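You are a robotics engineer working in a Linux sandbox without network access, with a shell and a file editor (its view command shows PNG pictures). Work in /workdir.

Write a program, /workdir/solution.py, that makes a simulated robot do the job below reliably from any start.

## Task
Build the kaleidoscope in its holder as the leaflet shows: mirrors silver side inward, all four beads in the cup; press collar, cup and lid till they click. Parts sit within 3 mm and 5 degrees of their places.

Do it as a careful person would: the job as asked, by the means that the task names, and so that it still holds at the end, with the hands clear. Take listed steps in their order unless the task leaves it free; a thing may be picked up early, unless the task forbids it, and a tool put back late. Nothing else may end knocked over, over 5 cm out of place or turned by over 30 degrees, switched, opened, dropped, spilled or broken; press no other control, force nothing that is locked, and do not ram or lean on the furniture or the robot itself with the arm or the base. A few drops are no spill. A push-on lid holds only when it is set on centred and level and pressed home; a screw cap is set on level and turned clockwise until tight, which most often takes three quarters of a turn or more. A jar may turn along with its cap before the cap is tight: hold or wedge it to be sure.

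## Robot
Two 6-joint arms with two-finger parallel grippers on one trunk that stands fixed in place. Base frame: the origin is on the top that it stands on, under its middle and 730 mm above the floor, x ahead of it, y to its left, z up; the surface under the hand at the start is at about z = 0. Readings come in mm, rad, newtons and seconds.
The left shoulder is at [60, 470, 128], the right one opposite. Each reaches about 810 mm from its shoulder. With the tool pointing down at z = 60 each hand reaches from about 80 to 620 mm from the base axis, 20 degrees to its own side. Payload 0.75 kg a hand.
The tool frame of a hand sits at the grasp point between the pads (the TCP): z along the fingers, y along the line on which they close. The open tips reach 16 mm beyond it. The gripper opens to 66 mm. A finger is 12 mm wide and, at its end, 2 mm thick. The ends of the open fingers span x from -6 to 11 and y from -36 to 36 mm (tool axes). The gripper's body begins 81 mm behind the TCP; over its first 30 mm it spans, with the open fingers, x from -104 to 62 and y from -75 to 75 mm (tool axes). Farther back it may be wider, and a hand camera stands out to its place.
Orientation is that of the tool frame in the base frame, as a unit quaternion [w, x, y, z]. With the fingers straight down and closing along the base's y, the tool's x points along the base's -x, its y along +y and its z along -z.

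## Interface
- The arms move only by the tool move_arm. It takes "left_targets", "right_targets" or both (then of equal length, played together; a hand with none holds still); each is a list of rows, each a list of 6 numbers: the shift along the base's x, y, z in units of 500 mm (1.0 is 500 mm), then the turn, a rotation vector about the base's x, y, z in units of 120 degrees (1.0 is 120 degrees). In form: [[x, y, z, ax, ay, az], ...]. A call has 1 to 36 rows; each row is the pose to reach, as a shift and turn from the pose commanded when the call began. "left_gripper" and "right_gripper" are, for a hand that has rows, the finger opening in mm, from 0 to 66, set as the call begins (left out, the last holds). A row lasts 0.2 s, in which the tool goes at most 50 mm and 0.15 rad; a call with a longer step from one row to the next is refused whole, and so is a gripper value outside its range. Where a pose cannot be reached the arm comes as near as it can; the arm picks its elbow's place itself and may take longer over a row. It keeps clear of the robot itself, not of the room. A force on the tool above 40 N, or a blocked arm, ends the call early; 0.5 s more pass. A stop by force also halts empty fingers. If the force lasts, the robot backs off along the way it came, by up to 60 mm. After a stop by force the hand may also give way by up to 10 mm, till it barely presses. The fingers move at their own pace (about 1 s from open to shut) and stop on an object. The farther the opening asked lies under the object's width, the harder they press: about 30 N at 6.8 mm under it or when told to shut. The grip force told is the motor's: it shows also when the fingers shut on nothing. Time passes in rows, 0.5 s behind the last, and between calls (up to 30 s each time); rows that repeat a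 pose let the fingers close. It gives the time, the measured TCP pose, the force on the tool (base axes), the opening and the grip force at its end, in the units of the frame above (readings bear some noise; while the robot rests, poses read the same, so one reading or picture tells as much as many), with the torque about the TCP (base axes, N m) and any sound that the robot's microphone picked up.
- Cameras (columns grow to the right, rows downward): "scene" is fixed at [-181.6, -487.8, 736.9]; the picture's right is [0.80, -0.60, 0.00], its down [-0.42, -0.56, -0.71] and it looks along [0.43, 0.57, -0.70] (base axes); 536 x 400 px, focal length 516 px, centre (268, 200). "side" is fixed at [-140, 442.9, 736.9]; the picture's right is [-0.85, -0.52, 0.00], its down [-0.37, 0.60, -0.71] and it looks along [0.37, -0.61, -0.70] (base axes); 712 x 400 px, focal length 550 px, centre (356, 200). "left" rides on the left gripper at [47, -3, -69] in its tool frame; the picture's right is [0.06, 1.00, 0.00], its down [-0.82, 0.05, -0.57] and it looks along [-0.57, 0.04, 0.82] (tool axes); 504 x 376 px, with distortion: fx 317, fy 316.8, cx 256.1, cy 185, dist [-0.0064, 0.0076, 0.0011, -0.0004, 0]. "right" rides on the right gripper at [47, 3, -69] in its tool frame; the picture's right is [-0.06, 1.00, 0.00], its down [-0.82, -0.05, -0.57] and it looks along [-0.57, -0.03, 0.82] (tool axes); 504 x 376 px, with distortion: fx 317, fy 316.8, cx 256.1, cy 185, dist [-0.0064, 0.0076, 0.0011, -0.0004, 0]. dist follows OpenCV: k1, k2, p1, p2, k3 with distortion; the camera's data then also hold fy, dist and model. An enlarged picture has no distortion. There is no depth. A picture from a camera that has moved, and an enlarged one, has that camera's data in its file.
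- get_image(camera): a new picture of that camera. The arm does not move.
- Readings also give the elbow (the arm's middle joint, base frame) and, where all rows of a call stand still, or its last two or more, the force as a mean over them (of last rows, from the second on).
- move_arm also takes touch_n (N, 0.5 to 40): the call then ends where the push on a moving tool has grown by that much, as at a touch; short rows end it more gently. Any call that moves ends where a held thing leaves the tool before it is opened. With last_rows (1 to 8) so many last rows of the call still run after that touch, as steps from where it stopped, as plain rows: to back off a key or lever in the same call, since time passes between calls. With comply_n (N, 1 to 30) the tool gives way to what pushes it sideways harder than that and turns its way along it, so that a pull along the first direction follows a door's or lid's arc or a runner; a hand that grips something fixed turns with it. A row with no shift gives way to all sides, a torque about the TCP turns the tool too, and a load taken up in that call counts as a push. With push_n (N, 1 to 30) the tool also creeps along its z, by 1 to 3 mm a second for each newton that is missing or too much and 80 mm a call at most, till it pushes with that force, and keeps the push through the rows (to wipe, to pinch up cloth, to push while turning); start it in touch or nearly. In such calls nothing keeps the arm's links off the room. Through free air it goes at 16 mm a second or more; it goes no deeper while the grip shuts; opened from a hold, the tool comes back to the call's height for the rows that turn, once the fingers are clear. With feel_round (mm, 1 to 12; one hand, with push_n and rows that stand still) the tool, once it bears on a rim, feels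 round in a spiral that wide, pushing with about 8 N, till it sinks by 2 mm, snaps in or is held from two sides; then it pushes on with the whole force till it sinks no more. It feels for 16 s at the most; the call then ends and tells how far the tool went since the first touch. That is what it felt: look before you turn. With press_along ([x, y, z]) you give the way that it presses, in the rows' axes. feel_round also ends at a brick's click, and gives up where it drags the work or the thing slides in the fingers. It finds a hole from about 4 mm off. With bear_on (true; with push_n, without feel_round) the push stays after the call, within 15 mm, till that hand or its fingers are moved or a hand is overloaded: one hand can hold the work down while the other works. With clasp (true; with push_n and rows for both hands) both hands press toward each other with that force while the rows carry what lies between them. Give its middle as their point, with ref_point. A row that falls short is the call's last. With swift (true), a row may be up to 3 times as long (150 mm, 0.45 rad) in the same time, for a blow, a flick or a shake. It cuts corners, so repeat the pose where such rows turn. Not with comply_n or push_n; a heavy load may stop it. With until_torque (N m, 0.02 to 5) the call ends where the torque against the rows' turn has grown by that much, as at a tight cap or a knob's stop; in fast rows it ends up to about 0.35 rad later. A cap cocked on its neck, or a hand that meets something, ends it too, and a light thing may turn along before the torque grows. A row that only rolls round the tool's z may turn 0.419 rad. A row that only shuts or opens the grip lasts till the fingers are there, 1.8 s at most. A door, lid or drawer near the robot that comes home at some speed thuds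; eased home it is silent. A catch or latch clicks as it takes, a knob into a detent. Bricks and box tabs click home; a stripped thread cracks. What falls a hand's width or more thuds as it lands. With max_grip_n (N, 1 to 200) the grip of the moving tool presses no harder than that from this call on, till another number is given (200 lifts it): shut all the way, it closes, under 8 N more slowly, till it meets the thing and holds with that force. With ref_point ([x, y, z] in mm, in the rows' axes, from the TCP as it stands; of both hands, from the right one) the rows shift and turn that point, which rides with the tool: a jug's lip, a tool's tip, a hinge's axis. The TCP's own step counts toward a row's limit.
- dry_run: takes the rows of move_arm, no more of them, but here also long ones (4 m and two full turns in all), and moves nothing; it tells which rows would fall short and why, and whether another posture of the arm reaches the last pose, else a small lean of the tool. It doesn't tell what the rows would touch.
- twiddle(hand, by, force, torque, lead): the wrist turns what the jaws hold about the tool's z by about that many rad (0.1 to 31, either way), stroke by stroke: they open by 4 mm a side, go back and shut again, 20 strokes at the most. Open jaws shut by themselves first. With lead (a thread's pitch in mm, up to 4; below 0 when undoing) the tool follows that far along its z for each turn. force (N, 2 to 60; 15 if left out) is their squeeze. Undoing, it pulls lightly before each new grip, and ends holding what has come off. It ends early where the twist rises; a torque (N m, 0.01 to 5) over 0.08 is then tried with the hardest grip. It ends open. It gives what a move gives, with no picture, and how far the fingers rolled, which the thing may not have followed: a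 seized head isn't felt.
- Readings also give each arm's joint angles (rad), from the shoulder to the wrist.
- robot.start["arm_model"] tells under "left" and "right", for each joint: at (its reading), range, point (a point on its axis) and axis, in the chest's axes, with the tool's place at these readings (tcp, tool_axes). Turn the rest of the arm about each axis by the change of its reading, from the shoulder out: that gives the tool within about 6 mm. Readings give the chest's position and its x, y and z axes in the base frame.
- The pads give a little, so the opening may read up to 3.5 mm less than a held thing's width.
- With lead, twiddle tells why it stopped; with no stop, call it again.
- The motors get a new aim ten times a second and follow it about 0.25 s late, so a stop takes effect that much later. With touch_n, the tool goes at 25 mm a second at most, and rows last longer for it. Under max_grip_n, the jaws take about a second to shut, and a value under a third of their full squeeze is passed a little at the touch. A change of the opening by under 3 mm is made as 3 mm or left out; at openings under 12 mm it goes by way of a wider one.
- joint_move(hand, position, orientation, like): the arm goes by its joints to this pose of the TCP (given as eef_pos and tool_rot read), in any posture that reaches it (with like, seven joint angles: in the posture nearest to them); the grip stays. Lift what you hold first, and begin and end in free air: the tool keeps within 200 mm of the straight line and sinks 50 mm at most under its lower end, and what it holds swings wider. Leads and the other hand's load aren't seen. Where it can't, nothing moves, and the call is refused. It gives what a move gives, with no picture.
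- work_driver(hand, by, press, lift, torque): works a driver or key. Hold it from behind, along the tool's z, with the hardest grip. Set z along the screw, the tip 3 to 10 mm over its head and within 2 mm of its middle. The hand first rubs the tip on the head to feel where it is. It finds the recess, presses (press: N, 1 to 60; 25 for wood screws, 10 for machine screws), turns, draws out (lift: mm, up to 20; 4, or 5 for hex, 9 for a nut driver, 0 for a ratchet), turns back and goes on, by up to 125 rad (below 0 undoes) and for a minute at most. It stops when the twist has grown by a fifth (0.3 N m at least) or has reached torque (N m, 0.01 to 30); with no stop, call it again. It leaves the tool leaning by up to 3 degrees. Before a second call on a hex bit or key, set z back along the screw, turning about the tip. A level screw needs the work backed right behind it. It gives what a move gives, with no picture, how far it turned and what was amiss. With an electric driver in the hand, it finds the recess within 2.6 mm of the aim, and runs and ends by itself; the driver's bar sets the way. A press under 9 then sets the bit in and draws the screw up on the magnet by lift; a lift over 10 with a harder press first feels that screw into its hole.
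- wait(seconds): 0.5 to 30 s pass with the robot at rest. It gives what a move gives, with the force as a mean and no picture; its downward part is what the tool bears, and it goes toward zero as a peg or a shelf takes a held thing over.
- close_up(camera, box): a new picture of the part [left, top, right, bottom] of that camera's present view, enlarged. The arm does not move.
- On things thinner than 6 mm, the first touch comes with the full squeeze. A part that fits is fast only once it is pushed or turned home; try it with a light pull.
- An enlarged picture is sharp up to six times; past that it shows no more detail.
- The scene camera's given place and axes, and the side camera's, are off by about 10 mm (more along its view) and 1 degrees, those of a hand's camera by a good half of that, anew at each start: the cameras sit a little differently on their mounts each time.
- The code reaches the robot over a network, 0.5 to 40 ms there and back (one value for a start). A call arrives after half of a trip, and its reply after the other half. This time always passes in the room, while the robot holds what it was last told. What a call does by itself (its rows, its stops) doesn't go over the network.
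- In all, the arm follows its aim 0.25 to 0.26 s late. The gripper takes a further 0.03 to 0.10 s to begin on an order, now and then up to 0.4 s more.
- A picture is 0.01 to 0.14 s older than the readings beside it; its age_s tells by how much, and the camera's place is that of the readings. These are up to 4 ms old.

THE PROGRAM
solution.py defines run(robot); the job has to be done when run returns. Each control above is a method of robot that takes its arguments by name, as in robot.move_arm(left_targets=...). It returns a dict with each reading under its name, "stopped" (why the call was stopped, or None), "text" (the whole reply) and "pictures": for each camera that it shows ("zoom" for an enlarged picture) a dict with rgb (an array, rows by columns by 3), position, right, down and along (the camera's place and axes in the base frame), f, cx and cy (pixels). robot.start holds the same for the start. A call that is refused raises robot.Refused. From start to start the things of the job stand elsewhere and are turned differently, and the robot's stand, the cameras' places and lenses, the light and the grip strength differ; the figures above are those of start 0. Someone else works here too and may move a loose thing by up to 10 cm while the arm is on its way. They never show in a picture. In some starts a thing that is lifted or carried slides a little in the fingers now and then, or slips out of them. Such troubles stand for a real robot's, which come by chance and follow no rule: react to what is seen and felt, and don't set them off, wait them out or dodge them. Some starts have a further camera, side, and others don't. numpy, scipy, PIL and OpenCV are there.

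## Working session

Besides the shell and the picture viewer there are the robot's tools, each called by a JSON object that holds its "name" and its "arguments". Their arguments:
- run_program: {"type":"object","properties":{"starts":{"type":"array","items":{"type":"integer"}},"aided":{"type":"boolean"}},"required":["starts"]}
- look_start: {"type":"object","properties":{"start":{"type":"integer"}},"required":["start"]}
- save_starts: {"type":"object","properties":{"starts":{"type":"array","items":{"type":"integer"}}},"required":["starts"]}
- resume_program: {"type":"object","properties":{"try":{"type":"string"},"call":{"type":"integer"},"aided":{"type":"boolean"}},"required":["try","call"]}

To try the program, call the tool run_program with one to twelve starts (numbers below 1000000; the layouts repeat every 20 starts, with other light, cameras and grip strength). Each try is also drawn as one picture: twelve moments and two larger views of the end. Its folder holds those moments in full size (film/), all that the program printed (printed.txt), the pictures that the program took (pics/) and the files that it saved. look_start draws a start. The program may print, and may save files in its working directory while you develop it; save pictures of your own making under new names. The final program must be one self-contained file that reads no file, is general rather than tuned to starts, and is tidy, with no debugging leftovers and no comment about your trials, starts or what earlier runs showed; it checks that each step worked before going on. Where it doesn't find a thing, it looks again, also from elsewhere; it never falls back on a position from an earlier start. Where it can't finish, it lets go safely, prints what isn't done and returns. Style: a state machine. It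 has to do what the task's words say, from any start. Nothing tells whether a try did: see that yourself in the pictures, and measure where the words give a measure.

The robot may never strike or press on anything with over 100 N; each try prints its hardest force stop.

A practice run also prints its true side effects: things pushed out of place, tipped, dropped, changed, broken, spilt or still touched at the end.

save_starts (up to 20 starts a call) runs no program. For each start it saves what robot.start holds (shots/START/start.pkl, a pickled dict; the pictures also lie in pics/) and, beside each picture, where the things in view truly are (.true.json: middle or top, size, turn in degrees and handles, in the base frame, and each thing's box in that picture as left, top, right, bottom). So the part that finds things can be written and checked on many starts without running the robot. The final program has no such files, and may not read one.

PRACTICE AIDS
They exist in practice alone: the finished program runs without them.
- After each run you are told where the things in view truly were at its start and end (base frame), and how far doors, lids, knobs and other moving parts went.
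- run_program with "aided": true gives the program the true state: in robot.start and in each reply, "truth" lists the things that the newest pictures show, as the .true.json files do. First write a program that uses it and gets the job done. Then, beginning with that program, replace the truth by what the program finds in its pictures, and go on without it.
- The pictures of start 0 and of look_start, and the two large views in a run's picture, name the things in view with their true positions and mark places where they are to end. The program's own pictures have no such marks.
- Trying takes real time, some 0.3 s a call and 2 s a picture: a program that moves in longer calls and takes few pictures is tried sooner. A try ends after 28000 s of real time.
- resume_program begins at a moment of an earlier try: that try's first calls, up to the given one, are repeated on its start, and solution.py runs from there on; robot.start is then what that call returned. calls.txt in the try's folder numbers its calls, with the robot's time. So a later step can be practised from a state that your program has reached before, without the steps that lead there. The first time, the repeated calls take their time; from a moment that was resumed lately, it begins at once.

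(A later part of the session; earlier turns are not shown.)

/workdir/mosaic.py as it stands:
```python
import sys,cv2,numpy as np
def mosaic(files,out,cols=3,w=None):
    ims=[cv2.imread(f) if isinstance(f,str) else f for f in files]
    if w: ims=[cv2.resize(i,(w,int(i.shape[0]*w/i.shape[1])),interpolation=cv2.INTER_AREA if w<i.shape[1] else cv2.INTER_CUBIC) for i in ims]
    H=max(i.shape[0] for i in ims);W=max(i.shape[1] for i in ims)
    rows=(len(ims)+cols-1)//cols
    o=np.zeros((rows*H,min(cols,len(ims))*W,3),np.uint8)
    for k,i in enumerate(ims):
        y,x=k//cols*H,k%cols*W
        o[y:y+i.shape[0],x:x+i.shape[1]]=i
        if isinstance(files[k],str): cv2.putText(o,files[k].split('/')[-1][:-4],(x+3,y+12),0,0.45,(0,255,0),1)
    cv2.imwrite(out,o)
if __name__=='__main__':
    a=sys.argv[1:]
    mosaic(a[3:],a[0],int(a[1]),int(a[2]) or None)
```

```bash
cd /workdir && ls -la . src runs && cat src/a_geometry.py src/b_edges.py
```

```text
.:
total 142692
drwxr-xr-x  7 agent agent     4096 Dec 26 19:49 .
drwxr-xr-x 22 root  root      4096 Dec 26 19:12 ..
-rw-r--r--  1 agent agent      753 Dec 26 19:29 an1.py
-rw-r--r--  1 agent agent     1346 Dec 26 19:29 an2.py
-rw-r--r--  1 agent agent     1178 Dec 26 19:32 an3.py
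-rw-r--r--  1 agent agent      541 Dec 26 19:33 an4.py
-rw-r--r--  1 agent agent     2021 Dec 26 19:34 an5.py
-rw-r--r--  1 agent agent      645 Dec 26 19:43 an6.py
-rw-r--r--  1 agent agent     2622 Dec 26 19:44 an7.py
-rw-r--r--  1 agent agent     1203 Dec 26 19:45 an8.py
-rw-r--r--  1 agent agent      804 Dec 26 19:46 an9.py
-rw-r--r--  1 agent agent      797 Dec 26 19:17 dev_list.py
-rw-r--r--  1 agent agent     3675 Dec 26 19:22 devlib.py
-rw-r--r--  1 agent agent     3005 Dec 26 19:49 dv.py
-rw-r--r--  1 agent agent      418 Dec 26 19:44 fingerG.pkl
-rw-r--r--  1 agent agent 73006717 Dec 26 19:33 fits.pkl
-rw-r--r--  1 agent agent 73006754 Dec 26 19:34 fits2.pkl
-rw-r--r--  1 agent agent     1456 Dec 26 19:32 kit0.py
-rw-r--r--  1 agent agent      763 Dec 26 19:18 mosaic.py
drwxr-xr-x  2 agent agent     4096 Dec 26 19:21 pics
drwxr-xr-x  8 agent agent     4096 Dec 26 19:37 runs
drwxr-xr-x 22 agent agent     4096 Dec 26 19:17 shots
-rw-r--r--  1 agent agent     5028 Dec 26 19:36 solution.py
drwxr-xr-x  2 agent agent     4096 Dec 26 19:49 src
drwxr-xr-x  3 agent agent     4096 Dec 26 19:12 start0
-rw-r--r--  1 agent agent      326 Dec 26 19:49 t1.py

runs:
total 32
drwxr-xr-x 8 agent agent 4096 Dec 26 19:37 .
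drwxr-xr-x 7 agent agent 4096 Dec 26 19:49 ..
drwxr-xr-x 4 agent agent 4096 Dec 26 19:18 002_start0
drwxr-xr-x 4 agent agent 4096 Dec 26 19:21 003_start0
drwxr-xr-x 4 agent agent 4096 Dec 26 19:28 004_start0
drwxr-xr-x 4 agent agent 4096 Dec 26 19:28 004_start20
drwxr-xr-x 4 agent agent 4096 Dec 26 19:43 005_start1
drwxr-xr-x 4 agent agent 4096 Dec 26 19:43 005_start2

src:
total 48
drwxr-xr-x 2 agent agent  4096 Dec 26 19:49 .
drwxr-xr-x 7 agent agent  4096 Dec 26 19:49 ..
-rw-r--r-- 1 agent agent  2178 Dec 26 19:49 a_geometry.py
-rw-r--r-- 1 agent agent 11485 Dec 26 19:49 b_edges.py
-rw-r--r-- 1 agent agent  5590 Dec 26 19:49 c_kit.py
-rw-r--r-- 1 agent agent 12609 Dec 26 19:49 d_arm.py
"""Builds the bead kaleidoscope: mirrors, collar, cup, beads, lid.

The arms' readings are off by degrees, so every picture of a hand camera is fitted to a model of
the kit. Those fits train a model of each arm's true pose, and all fine moves are aimed with it.
Lengths are in mm, angles in rad, and a pose is a 4 x 4 matrix.
"""
import copy
from collections import namedtuple

import cv2
import numpy as np
from scipy.optimize import least_squares
from scipy.spatial.transform import Rotation

X, Y, Z = np.eye(3)
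DEG = np.pi / 180


# ---------------------------------------------------------------- geometry

def unit(v):
    v = np.asarray(v, float)
    return v / np.maximum(np.linalg.norm(v, axis=-1, keepdims=True), 1e-12)


def rot(vector):
    return cv2.Rodrigues(np.array(vector, float))[0]


def rotvec(matrix):
    return Rotation.from_matrix(matrix).as_rotvec()


def pose(position=(0, 0, 0), rotation=np.eye(3)):
    out = np.eye(4)
    out[:3, :3], out[:3, 3] = rotation, position
    return out


def inv(a):
    return pose(-a[:3, :3].T @ a[:3, 3], a[:3, :3].T)


def carry(a, points):
    return np.asarray(points, float) @ a[:3, :3].T + a[:3, 3]


def shifted(a, shift):
    return pose(a[:3, 3] + shift, a[:3, :3])


def nudged(a, step):
    """The pose after a shift and a turn about its own origin, both in the outer axes."""
    return pose(a[:3, 3] + step[:3], rot(step[3:6]) @ a[:3, :3])


def gap(a, b):
    """The step that nudges b to a."""
    return np.r_[a[:3, 3] - b[:3, 3], rotvec(a[:3, :3] @ b[:3, :3].T)]


def swing(a, b):
    """The least rotation that takes direction a to direction b."""
    axis = np.cross(unit(a), unit(b))
    return rot(unit(axis) * np.arctan2(np.linalg.norm(axis), unit(a) @ unit(b)))


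def angle_between(a, b):
    return float(np.arccos(np.clip(unit(a) @ unit(b), -1, 1)))


def heading(angle):
    angle = np.asarray(angle, float)
    return np.stack([np.cos(angle), np.sin(angle), 0 * angle], -1)


def weights(shift, turn):
    """Information matrix of a pose known to that many mm and rad (one number or three each)."""
    return np.diag(1 / np.r_[np.broadcast_to(shift, 3), np.broadcast_to(turn, 3)] ** 2.0)


# ---------------------------------------------------------------- fitting edge models to pictures

# Samples of a model's edges: place, direction, a vector across the edge, and the least change of
# log colour that is expected across it (a direction in RGB, zero for any change).
Edges = namedtuple("Edges", "point along across colour tag")
Fit = namedtuple("Fit", "pose info found share error")

BLUER = np.array([-1.0, 0.0, 1.0])
BRIGHTER = np.ones(3) / 3
ANY = np.zeros(3)


def join(parts):
    return Edges(*(np.concatenate(column) for column in zip(*parts)))


def pick(edges, keep):
    return Edges(*(column[keep] for column in edges))


def make_edges(point, along, across, colour, tag):
    spread = [np.broadcast_to(np.asarray(v, float), point.shape) for v in (along, across, colour)]
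    return Edges(point, *spread, np.full(len(point), tag))


def line(a, b, across, colour=ANY, step=4.0, tag=0):
    a, b = np.asarray(a, float), np.asarray(b, float)
    count = max(2, int(np.linalg.norm(b - a) / step))
    share = (np.arange(count)[:, None] + 0.5) / count
    return make_edges(a + share * (b - a), unit(b - a), across, colour, tag)


def ring(radius, z, colour=ANY, count=72, tag=0):
    out = heading((np.arange(count) + 0.5) * 2 * np.pi / count)
    return make_edges(radius * out + z * Z, np.cross(Z, out), out, colour, tag)


def faces_eye(edges, eye):
    return np.sum((eye - edges.point) * edges.across, 1) > 0


def cylinder_outline(radius, low, high, eye, colour=ANY, count=72, step=3.0, tag=0):
    """The outline of an upright cylinder seen from above: far top rim, near foot and flanks."""
    top, foot = ring(radius, high, colour, count, tag), ring(radius, low, colour, count, tag + 1)
    parts = [pick(top, ~faces_eye(top, eye)), pick(foot, faces_eye(foot, eye))]
    distance = np.hypot(eye[0], eye[1])
    if distance > 1.15 * radius:
        for side in (-1, 1):
            out = heading(np.arctan2(eye[1], eye[0]) + side * np.arccos(radius / distance))
            parts.append(line(radius * out + low * Z, radius * out + high * Z, out, colour, step, tag + 2))
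    return join(parts)


def behind_cylinder(points, eye, centre, radius, low, high):
    """Which points an upright cylinder hides from the eye."""
    ray = eye - points
    rise = np.where(np.abs(ray[:, 2]) < 1e-6, 1e-6, ray[:, 2])
    ends = np.sort([(low - points[:, 2]) / rise, (high - points[:, 2]) / rise], 0).clip(0, 1)
    start = points[:, :2] - np.asarray(centre)[:2]
    nearest = -np.sum(start * ray[:, :2], 1) / np.maximum(np.sum(ray[:, :2] ** 2, 1), 1e-9)
    passing = start + nearest.clip(*ends)[:, None] * ray[:, :2]
    return (ends[1] > ends[0]) & (np.linalg.norm(passing, axis=1) < radius)


def behind_box(points, eye, low, high):
    ray = eye - points
    ray = np.where(np.abs(ray) < 1e-6, 1e-6, ray)
    ends = np.sort([(np.asarray(low) - points) / ray, (np.asarray(high) - points) / ray], 0)
    return np.maximum(ends[0].max(1), 0) < np.minimum(ends[1].min(1), 1)


class View:
    """A picture without distortion, and the pose of its camera (x right, y down, z along)."""

    def __init__(self, picture):
        rgb = picture["rgb"]
        self.f, self.cx, self.cy = picture["f"], picture["cx"], picture["cy"]
        if picture.get("dist") is not None:
            lens = np.array([[self.f, 0, self.cx], [0, picture["fy"], self.cy], [0, 0, 1]])
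            ideal = np.array([[self.f, 0, self.cx], [0, self.f, self.cy], [0, 0, 1]])
            maps = cv2.initUndistortRectifyMap(lens, np.array(picture["dist"]), None, ideal,
                                               rgb.shape[1::-1], cv2.CV_32FC1)
            rgb = cv2.remap(rgb, *maps, cv2.INTER_LINEAR, borderMode=cv2.BORDER_REPLICATE)
        self.rgb = rgb.astype(np.float32)
        self.height, self.width = rgb.shape[:2]
        axes = np.array([picture[k] for k in ("right", "down", "along")]).T
        self.pose = pose(picture["position"], Rotation.from_matrix(axes).as_matrix())
        self.free = np.ones(rgb.shape[:2], np.uint8)

    def pixels(self, local):
        """Pixels of points given in the camera's axes; a pixel's middle has whole numbers."""
        depth = np.maximum(local[..., 2:], 1.0)
        return self.f * local[..., :2] / depth + (self.cx - 0.5, self.cy - 0.5)

    def project(self, points):
        return self.pixels(carry(inv(self.pose), points))

    def rays(self, pixels):
        flat = (np.asarray(pixels, float) - (self.cx - 0.5, self.cy - 0.5)) / self.f
        return unit(np.concatenate([flat, np.ones_like(flat[..., :1])], -1)) @ self.pose[:3, :3].T

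    def on_level(self, pixels, z):
        rays = self.rays(pixels)
        return self.pose[:3, 3] + rays * (z - self.pose[2, 3]) / np.minimum(rays[..., 2:], -1e-3)

    def sees(self, pixels, margin=3):
        u, v = pixels[..., 0], pixels[..., 1]
        inside = (u > margin) & (u < self.width - 1 - margin) & (v > margin) & (v < self.height - 1 - margin)
        rows, columns = v.clip(0, self.height - 1).astype(int), u.clip(0, self.width - 1).astype(int)
        return inside & (self.free[rows, columns] > 0)


def sample(image, pixels):
    flat = np.asarray(pixels, np.float32).reshape(-1, pixels.shape[-2], 2)
    out = cv2.remap(image, flat, None, cv2.INTER_LINEAR, borderMode=cv2.BORDER_REPLICATE)
    return out.reshape(pixels.shape[:-1] + image.shape[2:])


def log_colour(rgb):
    return np.log(np.maximum(rgb, 0) + 12)


def edges_in_view(model, place, view):
    """The model's edge samples that the view shows, with their pixels and normals there."""
    local = inv(view.pose) @ place
    edges = model(inv(local)[:3, 3])
    points = carry(local, edges.point)
    pixels = view.pixels(points)
    along = view.pixels(carry(local, edges.point + 0.1 * edges.along)) - pixels
    across = view.pixels(carry(local, edges.point + 0.1 * edges.across)) - pixels
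    normals = unit(along)[:, ::-1] * (1, -1)
    normals *= np.where(np.sum(normals * across, 1) < 0, -1, 1)[:, None]
    keep = (points[:, 2] > 15) & view.sees(pixels) & (np.linalg.norm(along, axis=1) * points[:, 2] > 0.015 * view.f)
    return pick(edges, keep), pixels[keep], normals[keep]


def edge_candidates(view, edges, pixels, normals, reach, contrast, most=4):
    """Offsets along each normal, in pixels, of the steps in the picture that may be that edge."""
    reach = int(np.ceil(reach)) + 4
    offsets = np.arange(-reach, reach + 1.0)
    beside = np.arange(-3, 4.0)[:, None, None, None] * (normals[:, ::-1] * (1, -1))[:, None]
    spots = pixels[:, None] + offsets[:, None] * normals[:, None]
    profile = sample(view.rgb, spots + beside).mean(0)
    slope = np.zeros_like(profile)
    slope[:, 2:-2] = (2 * (profile[:, 3:-1] - profile[:, 1:-3]) + profile[:, 4:] - profile[:, :-4]) / 3
    size = np.linalg.norm(slope, axis=2) / np.sqrt(3)
    change = log_colour(profile[:, 6:] + profile[:, 5:-1]) - log_colour(profile[:, :-6] + profile[:, 1:-5])
    fitting = np.where(edges.colour.any(1)[:, None], np.sum(change * edges.colour[:, None], 2), 1.0)
    middle, before, after = size[:, 3:-3], size[:, 2:-4], size[:, 4:-2]
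    peak = (middle > before) & (middle >= after) & (middle > contrast) & (fitting > 0.012 * contrast)
    peak &= view.sees(spots[:, 3:-3])
    strength = np.where(peak, np.sqrt(middle) * np.minimum(fitting, 0.3), 0)
    where = offsets[3:-3] + 0.5 * (before - after) / np.minimum(before - 2 * middle + after, -1e-6)
    best = np.argsort(-strength, 1)[:, :most]
    strength = np.take_along_axis(strength, best, 1)
    return np.take_along_axis(where, best, 1), strength / np.maximum(strength[:, :1], 1e-9)


def edge_rows(view, place, points, normals):
    """Each sample's pixel position along its normal, and its slope with a nudge of the pose."""
    arms = points @ place[:3, :3].T
    local = carry(inv(view.pose), arms + place[:3, 3])
    pull = np.c_[normals, -np.sum(normals * local[:, :2], 1) / local[:, 2]] * view.f / local[:, 2:]
    pull = pull @ view.pose[:3, :3].T
    return np.sum(view.pixels(local) * normals, 1), np.c_[pull, np.cross(arms, pull)]


def fit_pose(model, views, guess, prior, reaches=(8, 3), contrast=6.0, anchor=None):
    """The pose at which a model's edges lie best on those of the views.

    model gives the edges seen from an eye in its own axes; prior is the information on anchor.
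    """
    place, anchor = guess, guess if anchor is None else anchor
    info, misses = prior, np.zeros(0)
    for reach in reaches:
        seen = []
        for view in views:
            edges, pixels, normals = edges_in_view(model, place, view)
            if len(pixels):
                offsets, strength = edge_candidates(view, edges, pixels, normals, reach, contrast)
                seen.append((view, edges.point, normals, offsets + np.sum(pixels * normals, 1)[:, None], strength))
        if not seen:
            return Fit(place, prior, 0, 0.0, np.inf)
        for blur in np.geomspace(reach / 2, max(0.6, reach / 5), 5):
            info, pull, misses = prior.copy(), prior @ gap(anchor, place), []
            for view, points, normals, targets, strength in seen:
                at, rows = edge_rows(view, place, points, normals)
                off = targets - at[:, None]
                belief = strength * np.exp(-0.5 * (off / blur) ** 2)
                belief /= belief.sum(1, keepdims=True) + 0.03
                scale = 1 / max(blur, 1.0) ** 2
                info += scale * rows.T @ (rows * belief.sum(1)[:, None])
                pull += scale * rows.T @ np.sum(belief * off, 1)
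                misses.append(np.where(strength > 0, np.abs(off), np.inf).min(1))
            place = nudged(place, np.linalg.solve(info, pull))
    misses = np.concatenate(misses)
    close = misses[misses < 1.2]
    error = float(np.sqrt(np.mean(close ** 2))) if len(close) else np.inf
    return Fit(place, info - prior, len(close), len(close) / len(misses), error)


def slope_maps(view, blur):
    """The slopes of log colour to the right and downward."""
    smooth = log_colour(cv2.GaussianBlur(view.rgb, (0, 0), blur))
    return [cv2.Sobel(smooth, cv2.CV_32F, *order, scale=blur * 2.5 / 8) for order in ((1, 0), (0, 1))]


def aim_candidates(model, place, view, span, twist, count=3):
    """Turns of the camera, up to span across its view and twist about it, that match the model best."""
    edges, pixels, normals = edges_in_view(model, place, view)
    if len(pixels) < 20:
        return []
    keep = np.unique(np.linspace(0, len(pixels) - 1, 220).astype(int))
    edges, normals = pick(edges, keep), normals[keep]
    local = carry(inv(view.pose) @ place, edges.point)
    across = np.arange(-span, span + 1e-6, 3.0 / view.f)
    turns = np.stack(np.meshgrid(across, across, np.arange(-twist, twist + 1e-6, 1.25 * DEG)), -1).reshape(-1, 3)
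    maps, scores = slope_maps(view, 2.5), []
    for some in np.array_split(turns, len(turns) // 2000 + 1):
        spots = view.pixels(np.einsum("tij,nj->tni", Rotation.from_rotvec(some).as_matrix(), local))
        change = sum(np.einsum("tnc,nc->tn", sample(m, spots), edges.colour * normals[:, [k]]) for k, m in enumerate(maps))
        scores.append(np.sum(change.clip(-0.1, 0.3) * view.sees(spots), 1))
    scores, out = np.concatenate(scores), []
    for _ in range(count):
        best = turns[np.argmax(scores)]
        out.append(view.pose @ pose(rotation=rot(-best)))
        scores[np.linalg.norm((turns - best) * (1, 1, 0.4), axis=1) < 12 / view.f] = -np.inf
    return out
```

```bash
cd /workdir && cat src/c_kit.py src/d_arm.py && cat dv.py
```

```text
# ---------------------------------------------------------------- the kit
# Kit axes: the origin is on the table under the holder, z is up and the mirror stands lie toward +y.

BOARD_LOW, BOARD_HIGH = np.array([-120.0, -230.0, 0.0]), np.array([80.0, 230.0, 12.0])
MAT_LOW, MAT_HIGH = np.array([-112.5, -222.7, 12.0]), np.array([72.6, -46.4, 12.15])
BOARD_TOP = BOARD_HIGH[2]
HOLDER_RADIUS, HOLDER_TOP = 36.25, 38.0
TUBE_RADIUS, TUBE_BORE, TUBE_TOP = 25.15, 22.55, 103.9
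STANDS = [np.array([30.0, y, BOARD_TOP]) for y in (75, 135, 195)]


def rectangle_sides(low, high):
    corners = np.array([[low[0], low[1], 0], [high[0], low[1], 0], [high[0], high[1], 0], [low[0], high[1], 0]])
    return zip(corners, np.roll(corners, -1, 0), (-Y, X, Y, -X))


def kit_edges(eye, capped=False):
    """Board, mat, holder and tube; a capped tube does not show its rim."""
    parts = []
    for a, b, out in rectangle_sides(BOARD_LOW, BOARD_HIGH):
        level = Z * (0 if (eye - a) @ out > 0 else BOARD_TOP)
        parts.append(line(a + level, b + level, out, BLUER, 5))
    for a, b, out in rectangle_sides(MAT_LOW, MAT_HIGH):
        parts.append(line(a + Z * MAT_HIGH[2], b + Z * MAT_HIGH[2], out, (BRIGHTER - BLUER) / 3, 4))
    flat = join(parts)
    hidden = behind_cylinder(flat.point, eye, (0, 0), HOLDER_RADIUS + 2, 0, HOLDER_TOP + 2)
    for stand in STANDS:
        hidden |= behind_box(flat.point, eye, stand - (12, 22, 12), stand + (12, 22, 24))
    low = join([pick(flat, ~hidden), cylinder_outline(HOLDER_RADIUS, BOARD_TOP, HOLDER_TOP, eye, BRIGHTER)])
    low = pick(low, ~behind_cylinder(low.point, eye, (0, 0), TUBE_RADIUS + 2, 0, TUBE_TOP + 2))
    tube = cylinder_outline(TUBE_RADIUS, HOLDER_TOP + 4, TUBE_TOP, eye, -BLUER)
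    edges = join([low, pick(tube, tube.tag != 1), ring(TUBE_BORE, TUBE_TOP, BLUER)])
    if capped:
        edges = pick(edges, ~behind_cylinder(edges.point, eye, (0, 0), 30, 86, 150))
    return edges


def search_kit(view):
    """The kit's pose in the view's outer axes, by a search over the reachable part of the table."""
    maps = slope_maps(view, max(2.0, 5.0 * view.f / np.linalg.norm(view.pose[:3, 3] - 200 * X)))
    places = np.stack(np.meshgrid(np.arange(90, 420, 8.0), np.arange(-240, 241, 8.0), [0.0]), -1).reshape(-1, 3)
    eye, found = view.pose[:3, 3] - 200 * X, []
    for yaw in np.arange(-180, 180, 3) * DEG:
        turn = rot(Z * yaw)
        edges = kit_edges(eye @ turn)
        edges = pick(edges, np.arange(len(edges.tag)) % 6 == 0)
        points = places[:, None] + edges.point @ turn.T
        pixels = view.project(points)
        middle = len(places) // 2
        along = unit(view.project(points[middle] + edges.along @ turn.T) - pixels[middle])
        across = view.project(points[middle] + edges.across @ turn.T) - pixels[middle]
        normals = along[:, ::-1] * (1, -1)
        normals *= np.sign(np.sum(normals * across, 1))[:, None]
        change = sum(np.einsum("tnc,nc->tn", sample(m, pixels), edges.colour * normals[:, [k]]) for k, m in enumerate(maps))
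        scores = np.sum(change.clip(-0.05, 0.3) * view.sees(pixels), 1)
        found.append((scores.max(), pose(places[scores.argmax()], turn)))
    found.sort(key=lambda item: -item[0])
    fits = [fit_pose(kit_edges, [view], guess, weights((30, 30, 12), (1.5 * DEG, 1.5 * DEG, 5 * DEG)), (12, 6, 3))
            for _, guess in found[:5]]
    return max(fits, key=lambda fit: fit.found)


# ---------------------------------------------------------------- the hand
# Tip axes: the tool's axes, with the origin midway between the ends of the fingers.

TIP = pose((3.1, 0, 16))
FINGER_OUTER = np.array([4.92, 1.8, 0.14]), np.array([0.2, 0.444, -1])
FINGER_INNER = np.array([-4.92, -0.09, -0.1]), np.array([-0.363, 0.102, -1])


def finger_corners(opening, side, outer, inner):
    """A finger's outline: back along its outer edge, the two corners of its end, back along its inner edge."""
    corners = [FINGER_OUTER[0] + outer * FINGER_OUTER[1], FINGER_OUTER[0], FINGER_OUTER[0] * (1, 0, 1),
               FINGER_INNER[0], FINGER_INNER[0] + inner * FINGER_INNER[1]]
    return (np.array(corners) + Y * opening / 2) * (1, side, 1)


def finger_edges(opening):
    parts = []
    for side in (-1, 1):
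        a, b, c, d, e = finger_corners(opening, side, 36, 50)
        parts += [line(a, b + 0.04 * (a - b), X, BRIGHTER, 1.0),
                  line(c + 0.1 * (d - c), d + 0.1 * (c - d), -side * Y, BRIGHTER, 0.4),
                  line(d + 0.06 * (e - d), e, -side * Y, BRIGHTER, 1.3)]
    return join(parts)


def fit_mount(views, opening, nominal):
    """The camera's true pose in tip axes, from the fingers, which stay dark in all views."""
    view = copy.copy(views[0])
    view.rgb, view.pose, view.free = np.max([v.rgb for v in views], 0), nominal, np.ones_like(view.free)
    edges = finger_edges(opening)
    shown, _, normals = edges_in_view(lambda eye: edges, np.eye(4), view)
    across, deep = np.arange(-15, 15.1, 0.75), np.arange(-24, 24.1, 1.5)
    shifts = np.stack(np.meshgrid(across, across, deep), -1).reshape(-1, 3) @ nominal[:3, :3].T
    maps, scores = [m.mean(2) for m in slope_maps(view, 2.0)], []
    for some in np.array_split(shifts, 8):
        spots = view.project(some[:, None] + shown.point[::3])
        scores.append(sum(sample(m, spots) * normals[::3, k] for k, m in enumerate(maps)).clip(-0.1, 0.5).sum(1))
    guess = pose(shifts[np.concatenate(scores).argmax()])
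    fit = fit_pose(lambda eye: edges, [view], guess, weights(20, 0.5 * DEG), (6, 3, 2), anchor=np.eye(4))
    return inv(fit.pose) @ nominal, fit


# ---------------------------------------------------------------- one arm

JOINTS = [0, 1, 3, 4, 5, 6]
FRICTION_BAND = np.array([2.4, 14.0, 7.0, 3.5, 4.5, 2.5]) * 1e-3


class Chain:
    """The arm as its motors read it, in the base frame."""

    def __init__(self, start, hand):
        model = start["arm_model"][hand]
        chest = pose(start["chest position"], np.array(start["chest axes"]).T)
        self.home = np.array(model["at"])[JOINTS]
        self.limits = np.array(model["range"])[JOINTS]
        self.points = carry(chest, np.array(model["point"])[JOINTS])
        self.axes = unit(np.array(model["axis"])[JOINTS] @ chest[:3, :3].T)
        self.tool = chest @ pose(model["tcp"], Rotation.from_matrix(np.array(model["tool_axes"]).T).as_matrix())

    def forward(self, joints, end=np.eye(4)):
        """The pose of a frame fixed to the tool, and its slope with the joints."""
        link, axes, points = np.eye(4), np.empty((6, 3)), np.empty((6, 3))
        for j, (axis, point) in enumerate(zip(self.axes, self.points)):
            axes[j], points[j] = link[:3, :3] @ axis, link[:3, :3] @ point + link[:3, 3]
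            turn = rot(axis * (joints[j] - self.home[j]))
            link = link @ pose(point - turn @ point, turn)
        place = link @ self.tool @ end
        return place, np.r_[np.cross(axes, place[:3, 3] - points).T, axes.T]


def solve_joints(forward, target, joints):
    """Newton's method; None where the target is out of reach."""
    scale = np.array([1, 1, 1, 200, 200, 200.0])
    for _ in range(40):
        place, slope = forward(joints)
        miss, slope = gap(target, place) * scale, slope * scale[:, None]
        if np.abs(miss).max() < 0.02:
            return joints
        step = np.linalg.solve(slope.T @ slope + 4 * np.eye(6), slope.T @ miss)
        joints = joints + step * min(1, 0.5 / np.abs(step).max())
    return None


class TrueArm:
    """Where the fingertips truly are in kit axes, learnt from pictures.

    The terms are the stand's pose, the tip's pose on the wrist, and each joint's offset, sag and
    gain. What they leave over is taken as a smooth function of the joints.
    """

    SPREAD = np.r_[[20] * 3, np.array([1, 1, 4]) * DEG, [1.5] * 3, [0.4 * DEG] * 3,
                   [2.5 * DEG] * 6, [0.7 * DEG] * 6, [0.4 * DEG] * 6]
    REST = np.r_[[0.4] * 3, [0.12 * DEG] * 3] ** 2
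    NOISE = np.r_[[0.12] * 3, [0.04 * DEG] * 3] ** 2
    REST_RANGE = np.array([0.25, 0.25, 0.4, 0.3, 0.4, 1.0])

    def __init__(self, chain, stand):
        self.chain, self.stand = chain, stand
        self.terms = np.zeros(30)
        self.seen, self.rest = [], np.zeros((0, 6))

    def base(self):
        return nudged(self.stand, self.terms[:6])

    def by_terms(self, joints):
        """The tip's pose, and its slopes with the joints and with the terms."""
        _, _, offset, sag, gain = self.terms.reshape(5, 6)
        lever, travel = self.chain.forward(joints)[1][2] / 300, joints - self.chain.home
        base = self.base()
        place, slope = self.chain.forward(joints + offset + sag * lever + gain * travel, nudged(TIP, self.terms[6:12]))
        place, slope = base @ place, np.kron(np.eye(2), base[:3, :3]) @ slope
        by_stand = np.eye(6)
        by_stand[:3, 3:] = np.cross(np.eye(3), place[:3, 3] - base[:3, 3]).T
        return place, slope, np.c_[by_stand, np.kron(np.eye(2), place[:3, :3]), slope, slope * lever, slope * travel]

    def likeness(self, joints):
        known = np.array([seen[0] for seen in self.seen]).reshape(-1, 6)
        return np.exp(-0.5 * np.sum(((known - joints) / self.REST_RANGE) ** 2, 1))

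    def forward(self, joints):
        place, slope, _ = self.by_terms(joints)
        return nudged(place, self.likeness(joints) @ self.rest), slope

    def learn(self, joints, place, info):
        spread = np.linalg.inv(info + weights(30, 0.1)) + np.diag(self.NOISE)
        self.seen = self.seen[:8] + self.seen[8:][-50:] + [(joints, place, spread)]
        together = np.kron([self.likeness(seen[0]) for seen in self.seen], np.diag(self.REST))
        for k, seen in enumerate(self.seen):
            together[6 * k:6 * k + 6, 6 * k:6 * k + 6] += seen[2]
        trust = np.linalg.inv(together)
        for _ in range(3 if len(self.seen) < 6 else 1):
            guesses = [self.by_terms(seen[0]) for seen in self.seen]
            miss = np.concatenate([gap(seen[1], guess[0]) for seen, guess in zip(self.seen, guesses)])
            slope = np.concatenate([guess[2] for guess in guesses])
            step = np.linalg.solve(slope.T @ trust @ slope + np.diag(self.SPREAD ** -2.0),
                                   slope.T @ trust @ miss - self.terms / self.SPREAD ** 2)
            self.terms = self.terms + step
        self.rest = (trust @ (miss - slope @ step)).reshape(-1, 6) * self.REST


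class Arm:
    """Moves one hand to true poses of its fingertips, against the friction of the joints."""

    def __init__(self, robot, hand):
        self.robot, self.hand = robot, hand
        self.chain = Chain(robot.start, hand)
        self.true = TrueArm(self.chain, np.eye(4))
        self.read(robot.start)
        self.command = self.chain.forward(self.joints)[0]
        self.lag = np.zeros(6)
        self.mount = inv(self.command @ TIP) @ View(robot.start["pictures"][hand]).pose
        self.sounds = []

    def read(self, reply):
        self.reply = reply
        joints = np.array(reply[self.hand + "_joint angles"])[JOINTS]
        place, slope = self.chain.forward(joints)
        miss = reply[self.hand + "_eef_pos"] - place[:3, 3]
        self.joints = joints + np.linalg.solve(slope[:3].T @ slope[:3] + 300.0 ** 2 * np.eye(6), slope[:3].T @ miss)
        self.opening = reply[self.hand + "_gripper_width"]
        self.force = np.array(reply.get(self.hand + "_mean force", reply[self.hand + "_contact_force"]))

    def tip(self):
        return self.true.forward(self.joints)[0]

    def posture_for(self, target):
        """Joints that put the tip there, with the elbow up and the wrist not flipped, or None."""
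        local = inv(self.true.base()) @ target
        wrist = local[:3, 3] - 216 * local[:3, 2] - self.chain.points[0]
        out = self.chain.points[4] - self.chain.points[0]
        seed = np.array([0, 0.4, 1.2, 0, 1.55, 0])
        seed[0] = self.chain.home[0] + self.chain.axes[0][2] * np.angle(complex(*wrist[:2]) / complex(*out[:2]))
        place, slope = self.chain.forward(seed)
        seed[5] = np.clip(Rotation.from_matrix(place[:3, :3].T @ local[:3, :3]).as_euler("ZYX")[0]
                          * np.sign(slope[3:, 5] @ place[:3, 2]), -3, 3)
        joints = solve_joints(self.true.forward, target, seed)
        if joints is None:
            return None
        joints[5] = (joints[5] + np.pi) % (2 * np.pi) - np.pi
        inside = np.all(joints > self.chain.limits[:, 0] + 0.08) and np.all(joints < self.chain.limits[:, 1] - 0.08)
        return joints if inside and joints[2] > 0.55 and joints[4] > 0.25 else None

    def send(self, places, hold=1, **options):
        """Plays commanded poses of the TCP, split into calls; returns why it was stopped, if it was."""
        dense, last = [], self.command
        for place in places:
            step = gap(place, last)
            count = int(max(np.linalg.norm(step[:3]) / 45, np.linalg.norm(step[3:]) / 0.14)) + 1
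            dense += [nudged(last, step * k / count) for k in range(1, count + 1)]
            last = place
        dense += [last] * hold
        while dense:
            steps = [gap(place, self.command) for place in dense[:36]]
            count = next((k for k, step in enumerate(steps) if np.linalg.norm(step[3:]) > 2), len(steps))
            rows = [(step / np.repeat([500, 120 * DEG], 3)).tolist() for step in steps[:count]]
            reply = self.robot.move_arm(**{self.hand + "_targets": rows}, **options)
            self.command, dense = dense[count - 1], dense[count:]
            self.read(reply)
            if reply["stopped"]:
                self.command, self.lag = self.chain.forward(self.joints)[0], np.zeros(6)
                return reply["stopped"]
        return None

    def commanded_joints(self):
        joints = solve_joints(self.chain.forward, self.command, self.joints)
        return self.joints - self.lag if joints is None else joints

    def follow(self, postures, hold=1, **options):
        """Goes through the postures, leading each joint by its friction."""
        places, last = [], self.joints
        lead, way, run = self.commanded_joints() - self.joints + self.lag, np.zeros(6), np.zeros(6)
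        for joints in postures:
            step = joints - last
            run = np.where(run * step < 0, 0, run) + step
            way = np.where(np.abs(run) > 0.4 * FRICTION_BAND, np.sign(run), way)
            lead = np.where(way != 0, way * FRICTION_BAND, lead.clip(-FRICTION_BAND, FRICTION_BAND))
            places.append(self.chain.forward(joints - self.lag + lead)[0])
            last = joints
        stopped = self.send(places, hold, **options)
        if not stopped:
            miss = self.joints - last
            self.lag += np.where((np.abs(run) > 1.5 * FRICTION_BAND) | (miss * way > 0), 0.6, 0.3) * miss
        return stopped

    def line_to(self, target, step=12.0, **options):
        start = self.tip()
        whole = gap(target, start)
        count = int(max(np.linalg.norm(whole[:3]) / step, np.linalg.norm(whole[3:]) / 0.1)) + 1
        postures = [self.joints]
        for k in range(1, count + 1):
            postures.append(solve_joints(self.true.forward, nudged(start, whole * k / count), postures[-1]))
            if postures[-1] is None:
                return "out of reach"
        return self.follow(postures[1:], **options)

    def grip(self, opening, **options):
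        return self.send([self.command], hold=5, **{self.hand + "_gripper": float(opening)}, **options)

    def picture(self, middle=None, size=None):
        """A view from the hand's camera; with a middle and a size in mm, a close-up of that spot."""
        camera = self.tip() @ self.mount
        if middle is None:
            view = View(self.robot.get_image(camera=self.hand)["pictures"][self.hand])
        else:
            whole = View(self.robot.start["pictures"][self.hand])
            whole.pose = camera
            shape = np.array([whole.width, whole.height], float)
            half = shape * np.clip(size * whole.f / carry(inv(camera), middle)[2] / whole.height, 1 / 6, 1) / 2
            centre = np.clip(whole.project(middle), half, shape - half)
            box = np.r_[centre - half, centre + half].round().tolist()
            view = View(self.robot.close_up(camera=self.hand, box=box)["pictures"]["zoom"])
        view.pose = self.mount
        self.hide_fingers(view)
        view.pose = camera
        return view

    def hide_fingers(self, view, margin=0.7):
        for side in (-1, 1):
            corners = finger_corners(self.opening, side, 36, 62)
            corners += margin * np.array([[1, 0, 1], [1, 0, 1], [1, -side, 1], [0, -side, 0], [0, -side, 0]])
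            outline = view.project(np.r_[corners, [corners[-1] + 150 * side * Y, corners[0] + 150 * side * Y]])
            cv2.fillPoly(view.free, [outline.round().astype(np.int32)], 0)

    def learn_from(self, view, capped=False):
        """Fits the kit in a view of this hand, and so corrects the view's pose and the arm's model."""
        def model(eye):
            return kit_edges(eye, capped)

        def attempt(camera, prior, reaches):
            view.pose = camera
            fit = fit_pose(model, [view], np.eye(4), prior, reaches)
            return fit, inv(fit.pose) @ camera

        expected, trained = view.pose, len(self.true.seen) >= 3
        tries = [attempt(expected, weights(3, 0.7 * DEG), (7, 3))] if trained else []
        if not trained or tries[0][0].share < 0.55:
            view.pose = expected
            aims = aim_candidates(model, np.eye(4), view, (3 if self.true.seen else 10) * DEG, 5 * DEG)
            tries += [attempt(aim, weights(30, 5 * DEG), (14, 7, 3)) for aim in aims]
        fit, camera = max(tries, key=lambda item: item[0].found, default=(None, None))
        view.pose = expected
        if fit is None or fit.found < 60 or fit.share < 0.5:
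            return None
        tip = camera @ inv(self.mount)
        about_tip = np.eye(6)
        about_tip[:3, 3:] = np.cross(tip[:3, 3], np.eye(3)).T
        self.true.learn(self.joints, tip, about_tip.T @ fit.info @ about_tip / 0.6 ** 2)
        view.pose = self.tip() @ self.mount
        return fit
import glob,pickle,sys,time,os
for f in sorted(glob.glob('/workdir/src/[a-y]_*.py')): exec(compile(open(f).read(),f,'exec'))
np.set_printoptions(precision=2,suppress=True,linewidth=200)
from mosaic import mosaic
def draw(view,items,scale=2,text=''):
    im=cv2.resize(view.rgb.clip(0,255).astype(np.uint8)[:,:,::-1],None,fx=scale,fy=scale,interpolation=cv2.INTER_CUBIC)
    for model,place in items:
        e,px,n=edges_in_view(model,place,view)
        if len(px)==0: continue
        off,st=edge_candidates(view,e,px,n,3,3.0)
        miss=np.where(st>0,np.abs(off),9).min(1)
        for p,m in zip(px,miss):
            cv2.circle(im,tuple(np.round(((p+.5)*scale-.5)*16).astype(int)),12,(0,255,0) if m<1.2 else (0,0,255),-1,cv2.LINE_AA,4)
    cv2.putText(im,text,(3,28),0,0.5,(0,255,255),1)
    return im
def bundle(builder,G,names,groups,iters=(5,3,2,2),prior=None,contrast=6.0,extra=False,verbose=True):
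    """groups: list of [views, place]; builder(eye,g). Refines G[names] and each place."""
    prior=weights(30,5*DEG) if prior is None else prior
    for reach in iters:
        n=len(names)+(3 if extra else 0); H=np.eye(n)*0.05; b=np.zeros(n); tags={}; fits=[]
        for gr in groups:
            f=fit_pose(lambda eye:builder(eye,G),gr[0],gr[1],prior,(reach,2),contrast); gr[1]=f.pose; fits.append(f)
            RR=[];DD=[];OO=[];WW=[]
            for v in gr[0]:
                e,px,nm=edges_in_view(lambda eye:builder(eye,G),gr[1],v)
                if len(px)==0: continue
                off,st=edge_candidates(v,e,px,nm,reach,contrast)
                k=np.argmax(st*np.exp(-.5*(off/(reach/1.5))**2),1); o=off[np.arange(len(k)),k]; ok=st[np.arange(len(k)),k]>0
                at,rows=edge_rows(v,gr[1],e.point,nm); D=np.zeros((len(at),n))
                for j,name in enumerate(names):
                    g=dict(G); g[name]+=1e-5
                    e2,px2,_=edges_in_view(lambda eye:builder(eye,g),gr[1],v)
                    if len(px2)==len(px): D[:,j]=np.sum((px2-px)*nm,1)/1e-5
                if extra: D[:,-3]=np.sum((px-(v.cx,v.cy))*nm,1)/100; D[:,-2:]=nm
                D[np.abs(D).max(1)>1e3]=0
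                w=ok/(1+(o/(reach/3))**2)**2
                RR.append(rows);DD.append(D);OO.append(o);WW.append(w)
                for t,a,c in zip(e.tag,o,ok): tags.setdefault(t,[]).append(a if c else np.nan)
            if not RR: continue
            rows,D,o,w=map(np.concatenate,(RR,DD,OO,WW))
            A=np.linalg.inv(rows.T@(rows*w[:,None])+prior); C=D.T@(rows*w[:,None])
            H+=D.T@(D*w[:,None])-C@A@C.T; b+=D.T@(w*o)-C@A@(rows.T@(w*o))
        d=np.linalg.solve(H,b)
        for j,name in enumerate(names): G[name]+=d[j]
    if verbose:
        sd=0.4*np.sqrt(np.diag(np.linalg.inv(H)))
        print(' '.join(f'{k}={G[k]:.2f}({s:.2f})' for k,s in zip(names,sd)), d[len(names):])
        print(' '.join(f'{t}:n{len(a)},{np.mean(np.abs(a)<1.2):.2f},{np.nanmedian(a):+.2f},{np.nanmedian(np.abs(a)):.2f}|' for t,a in sorted(tags.items())))
    return fits
```

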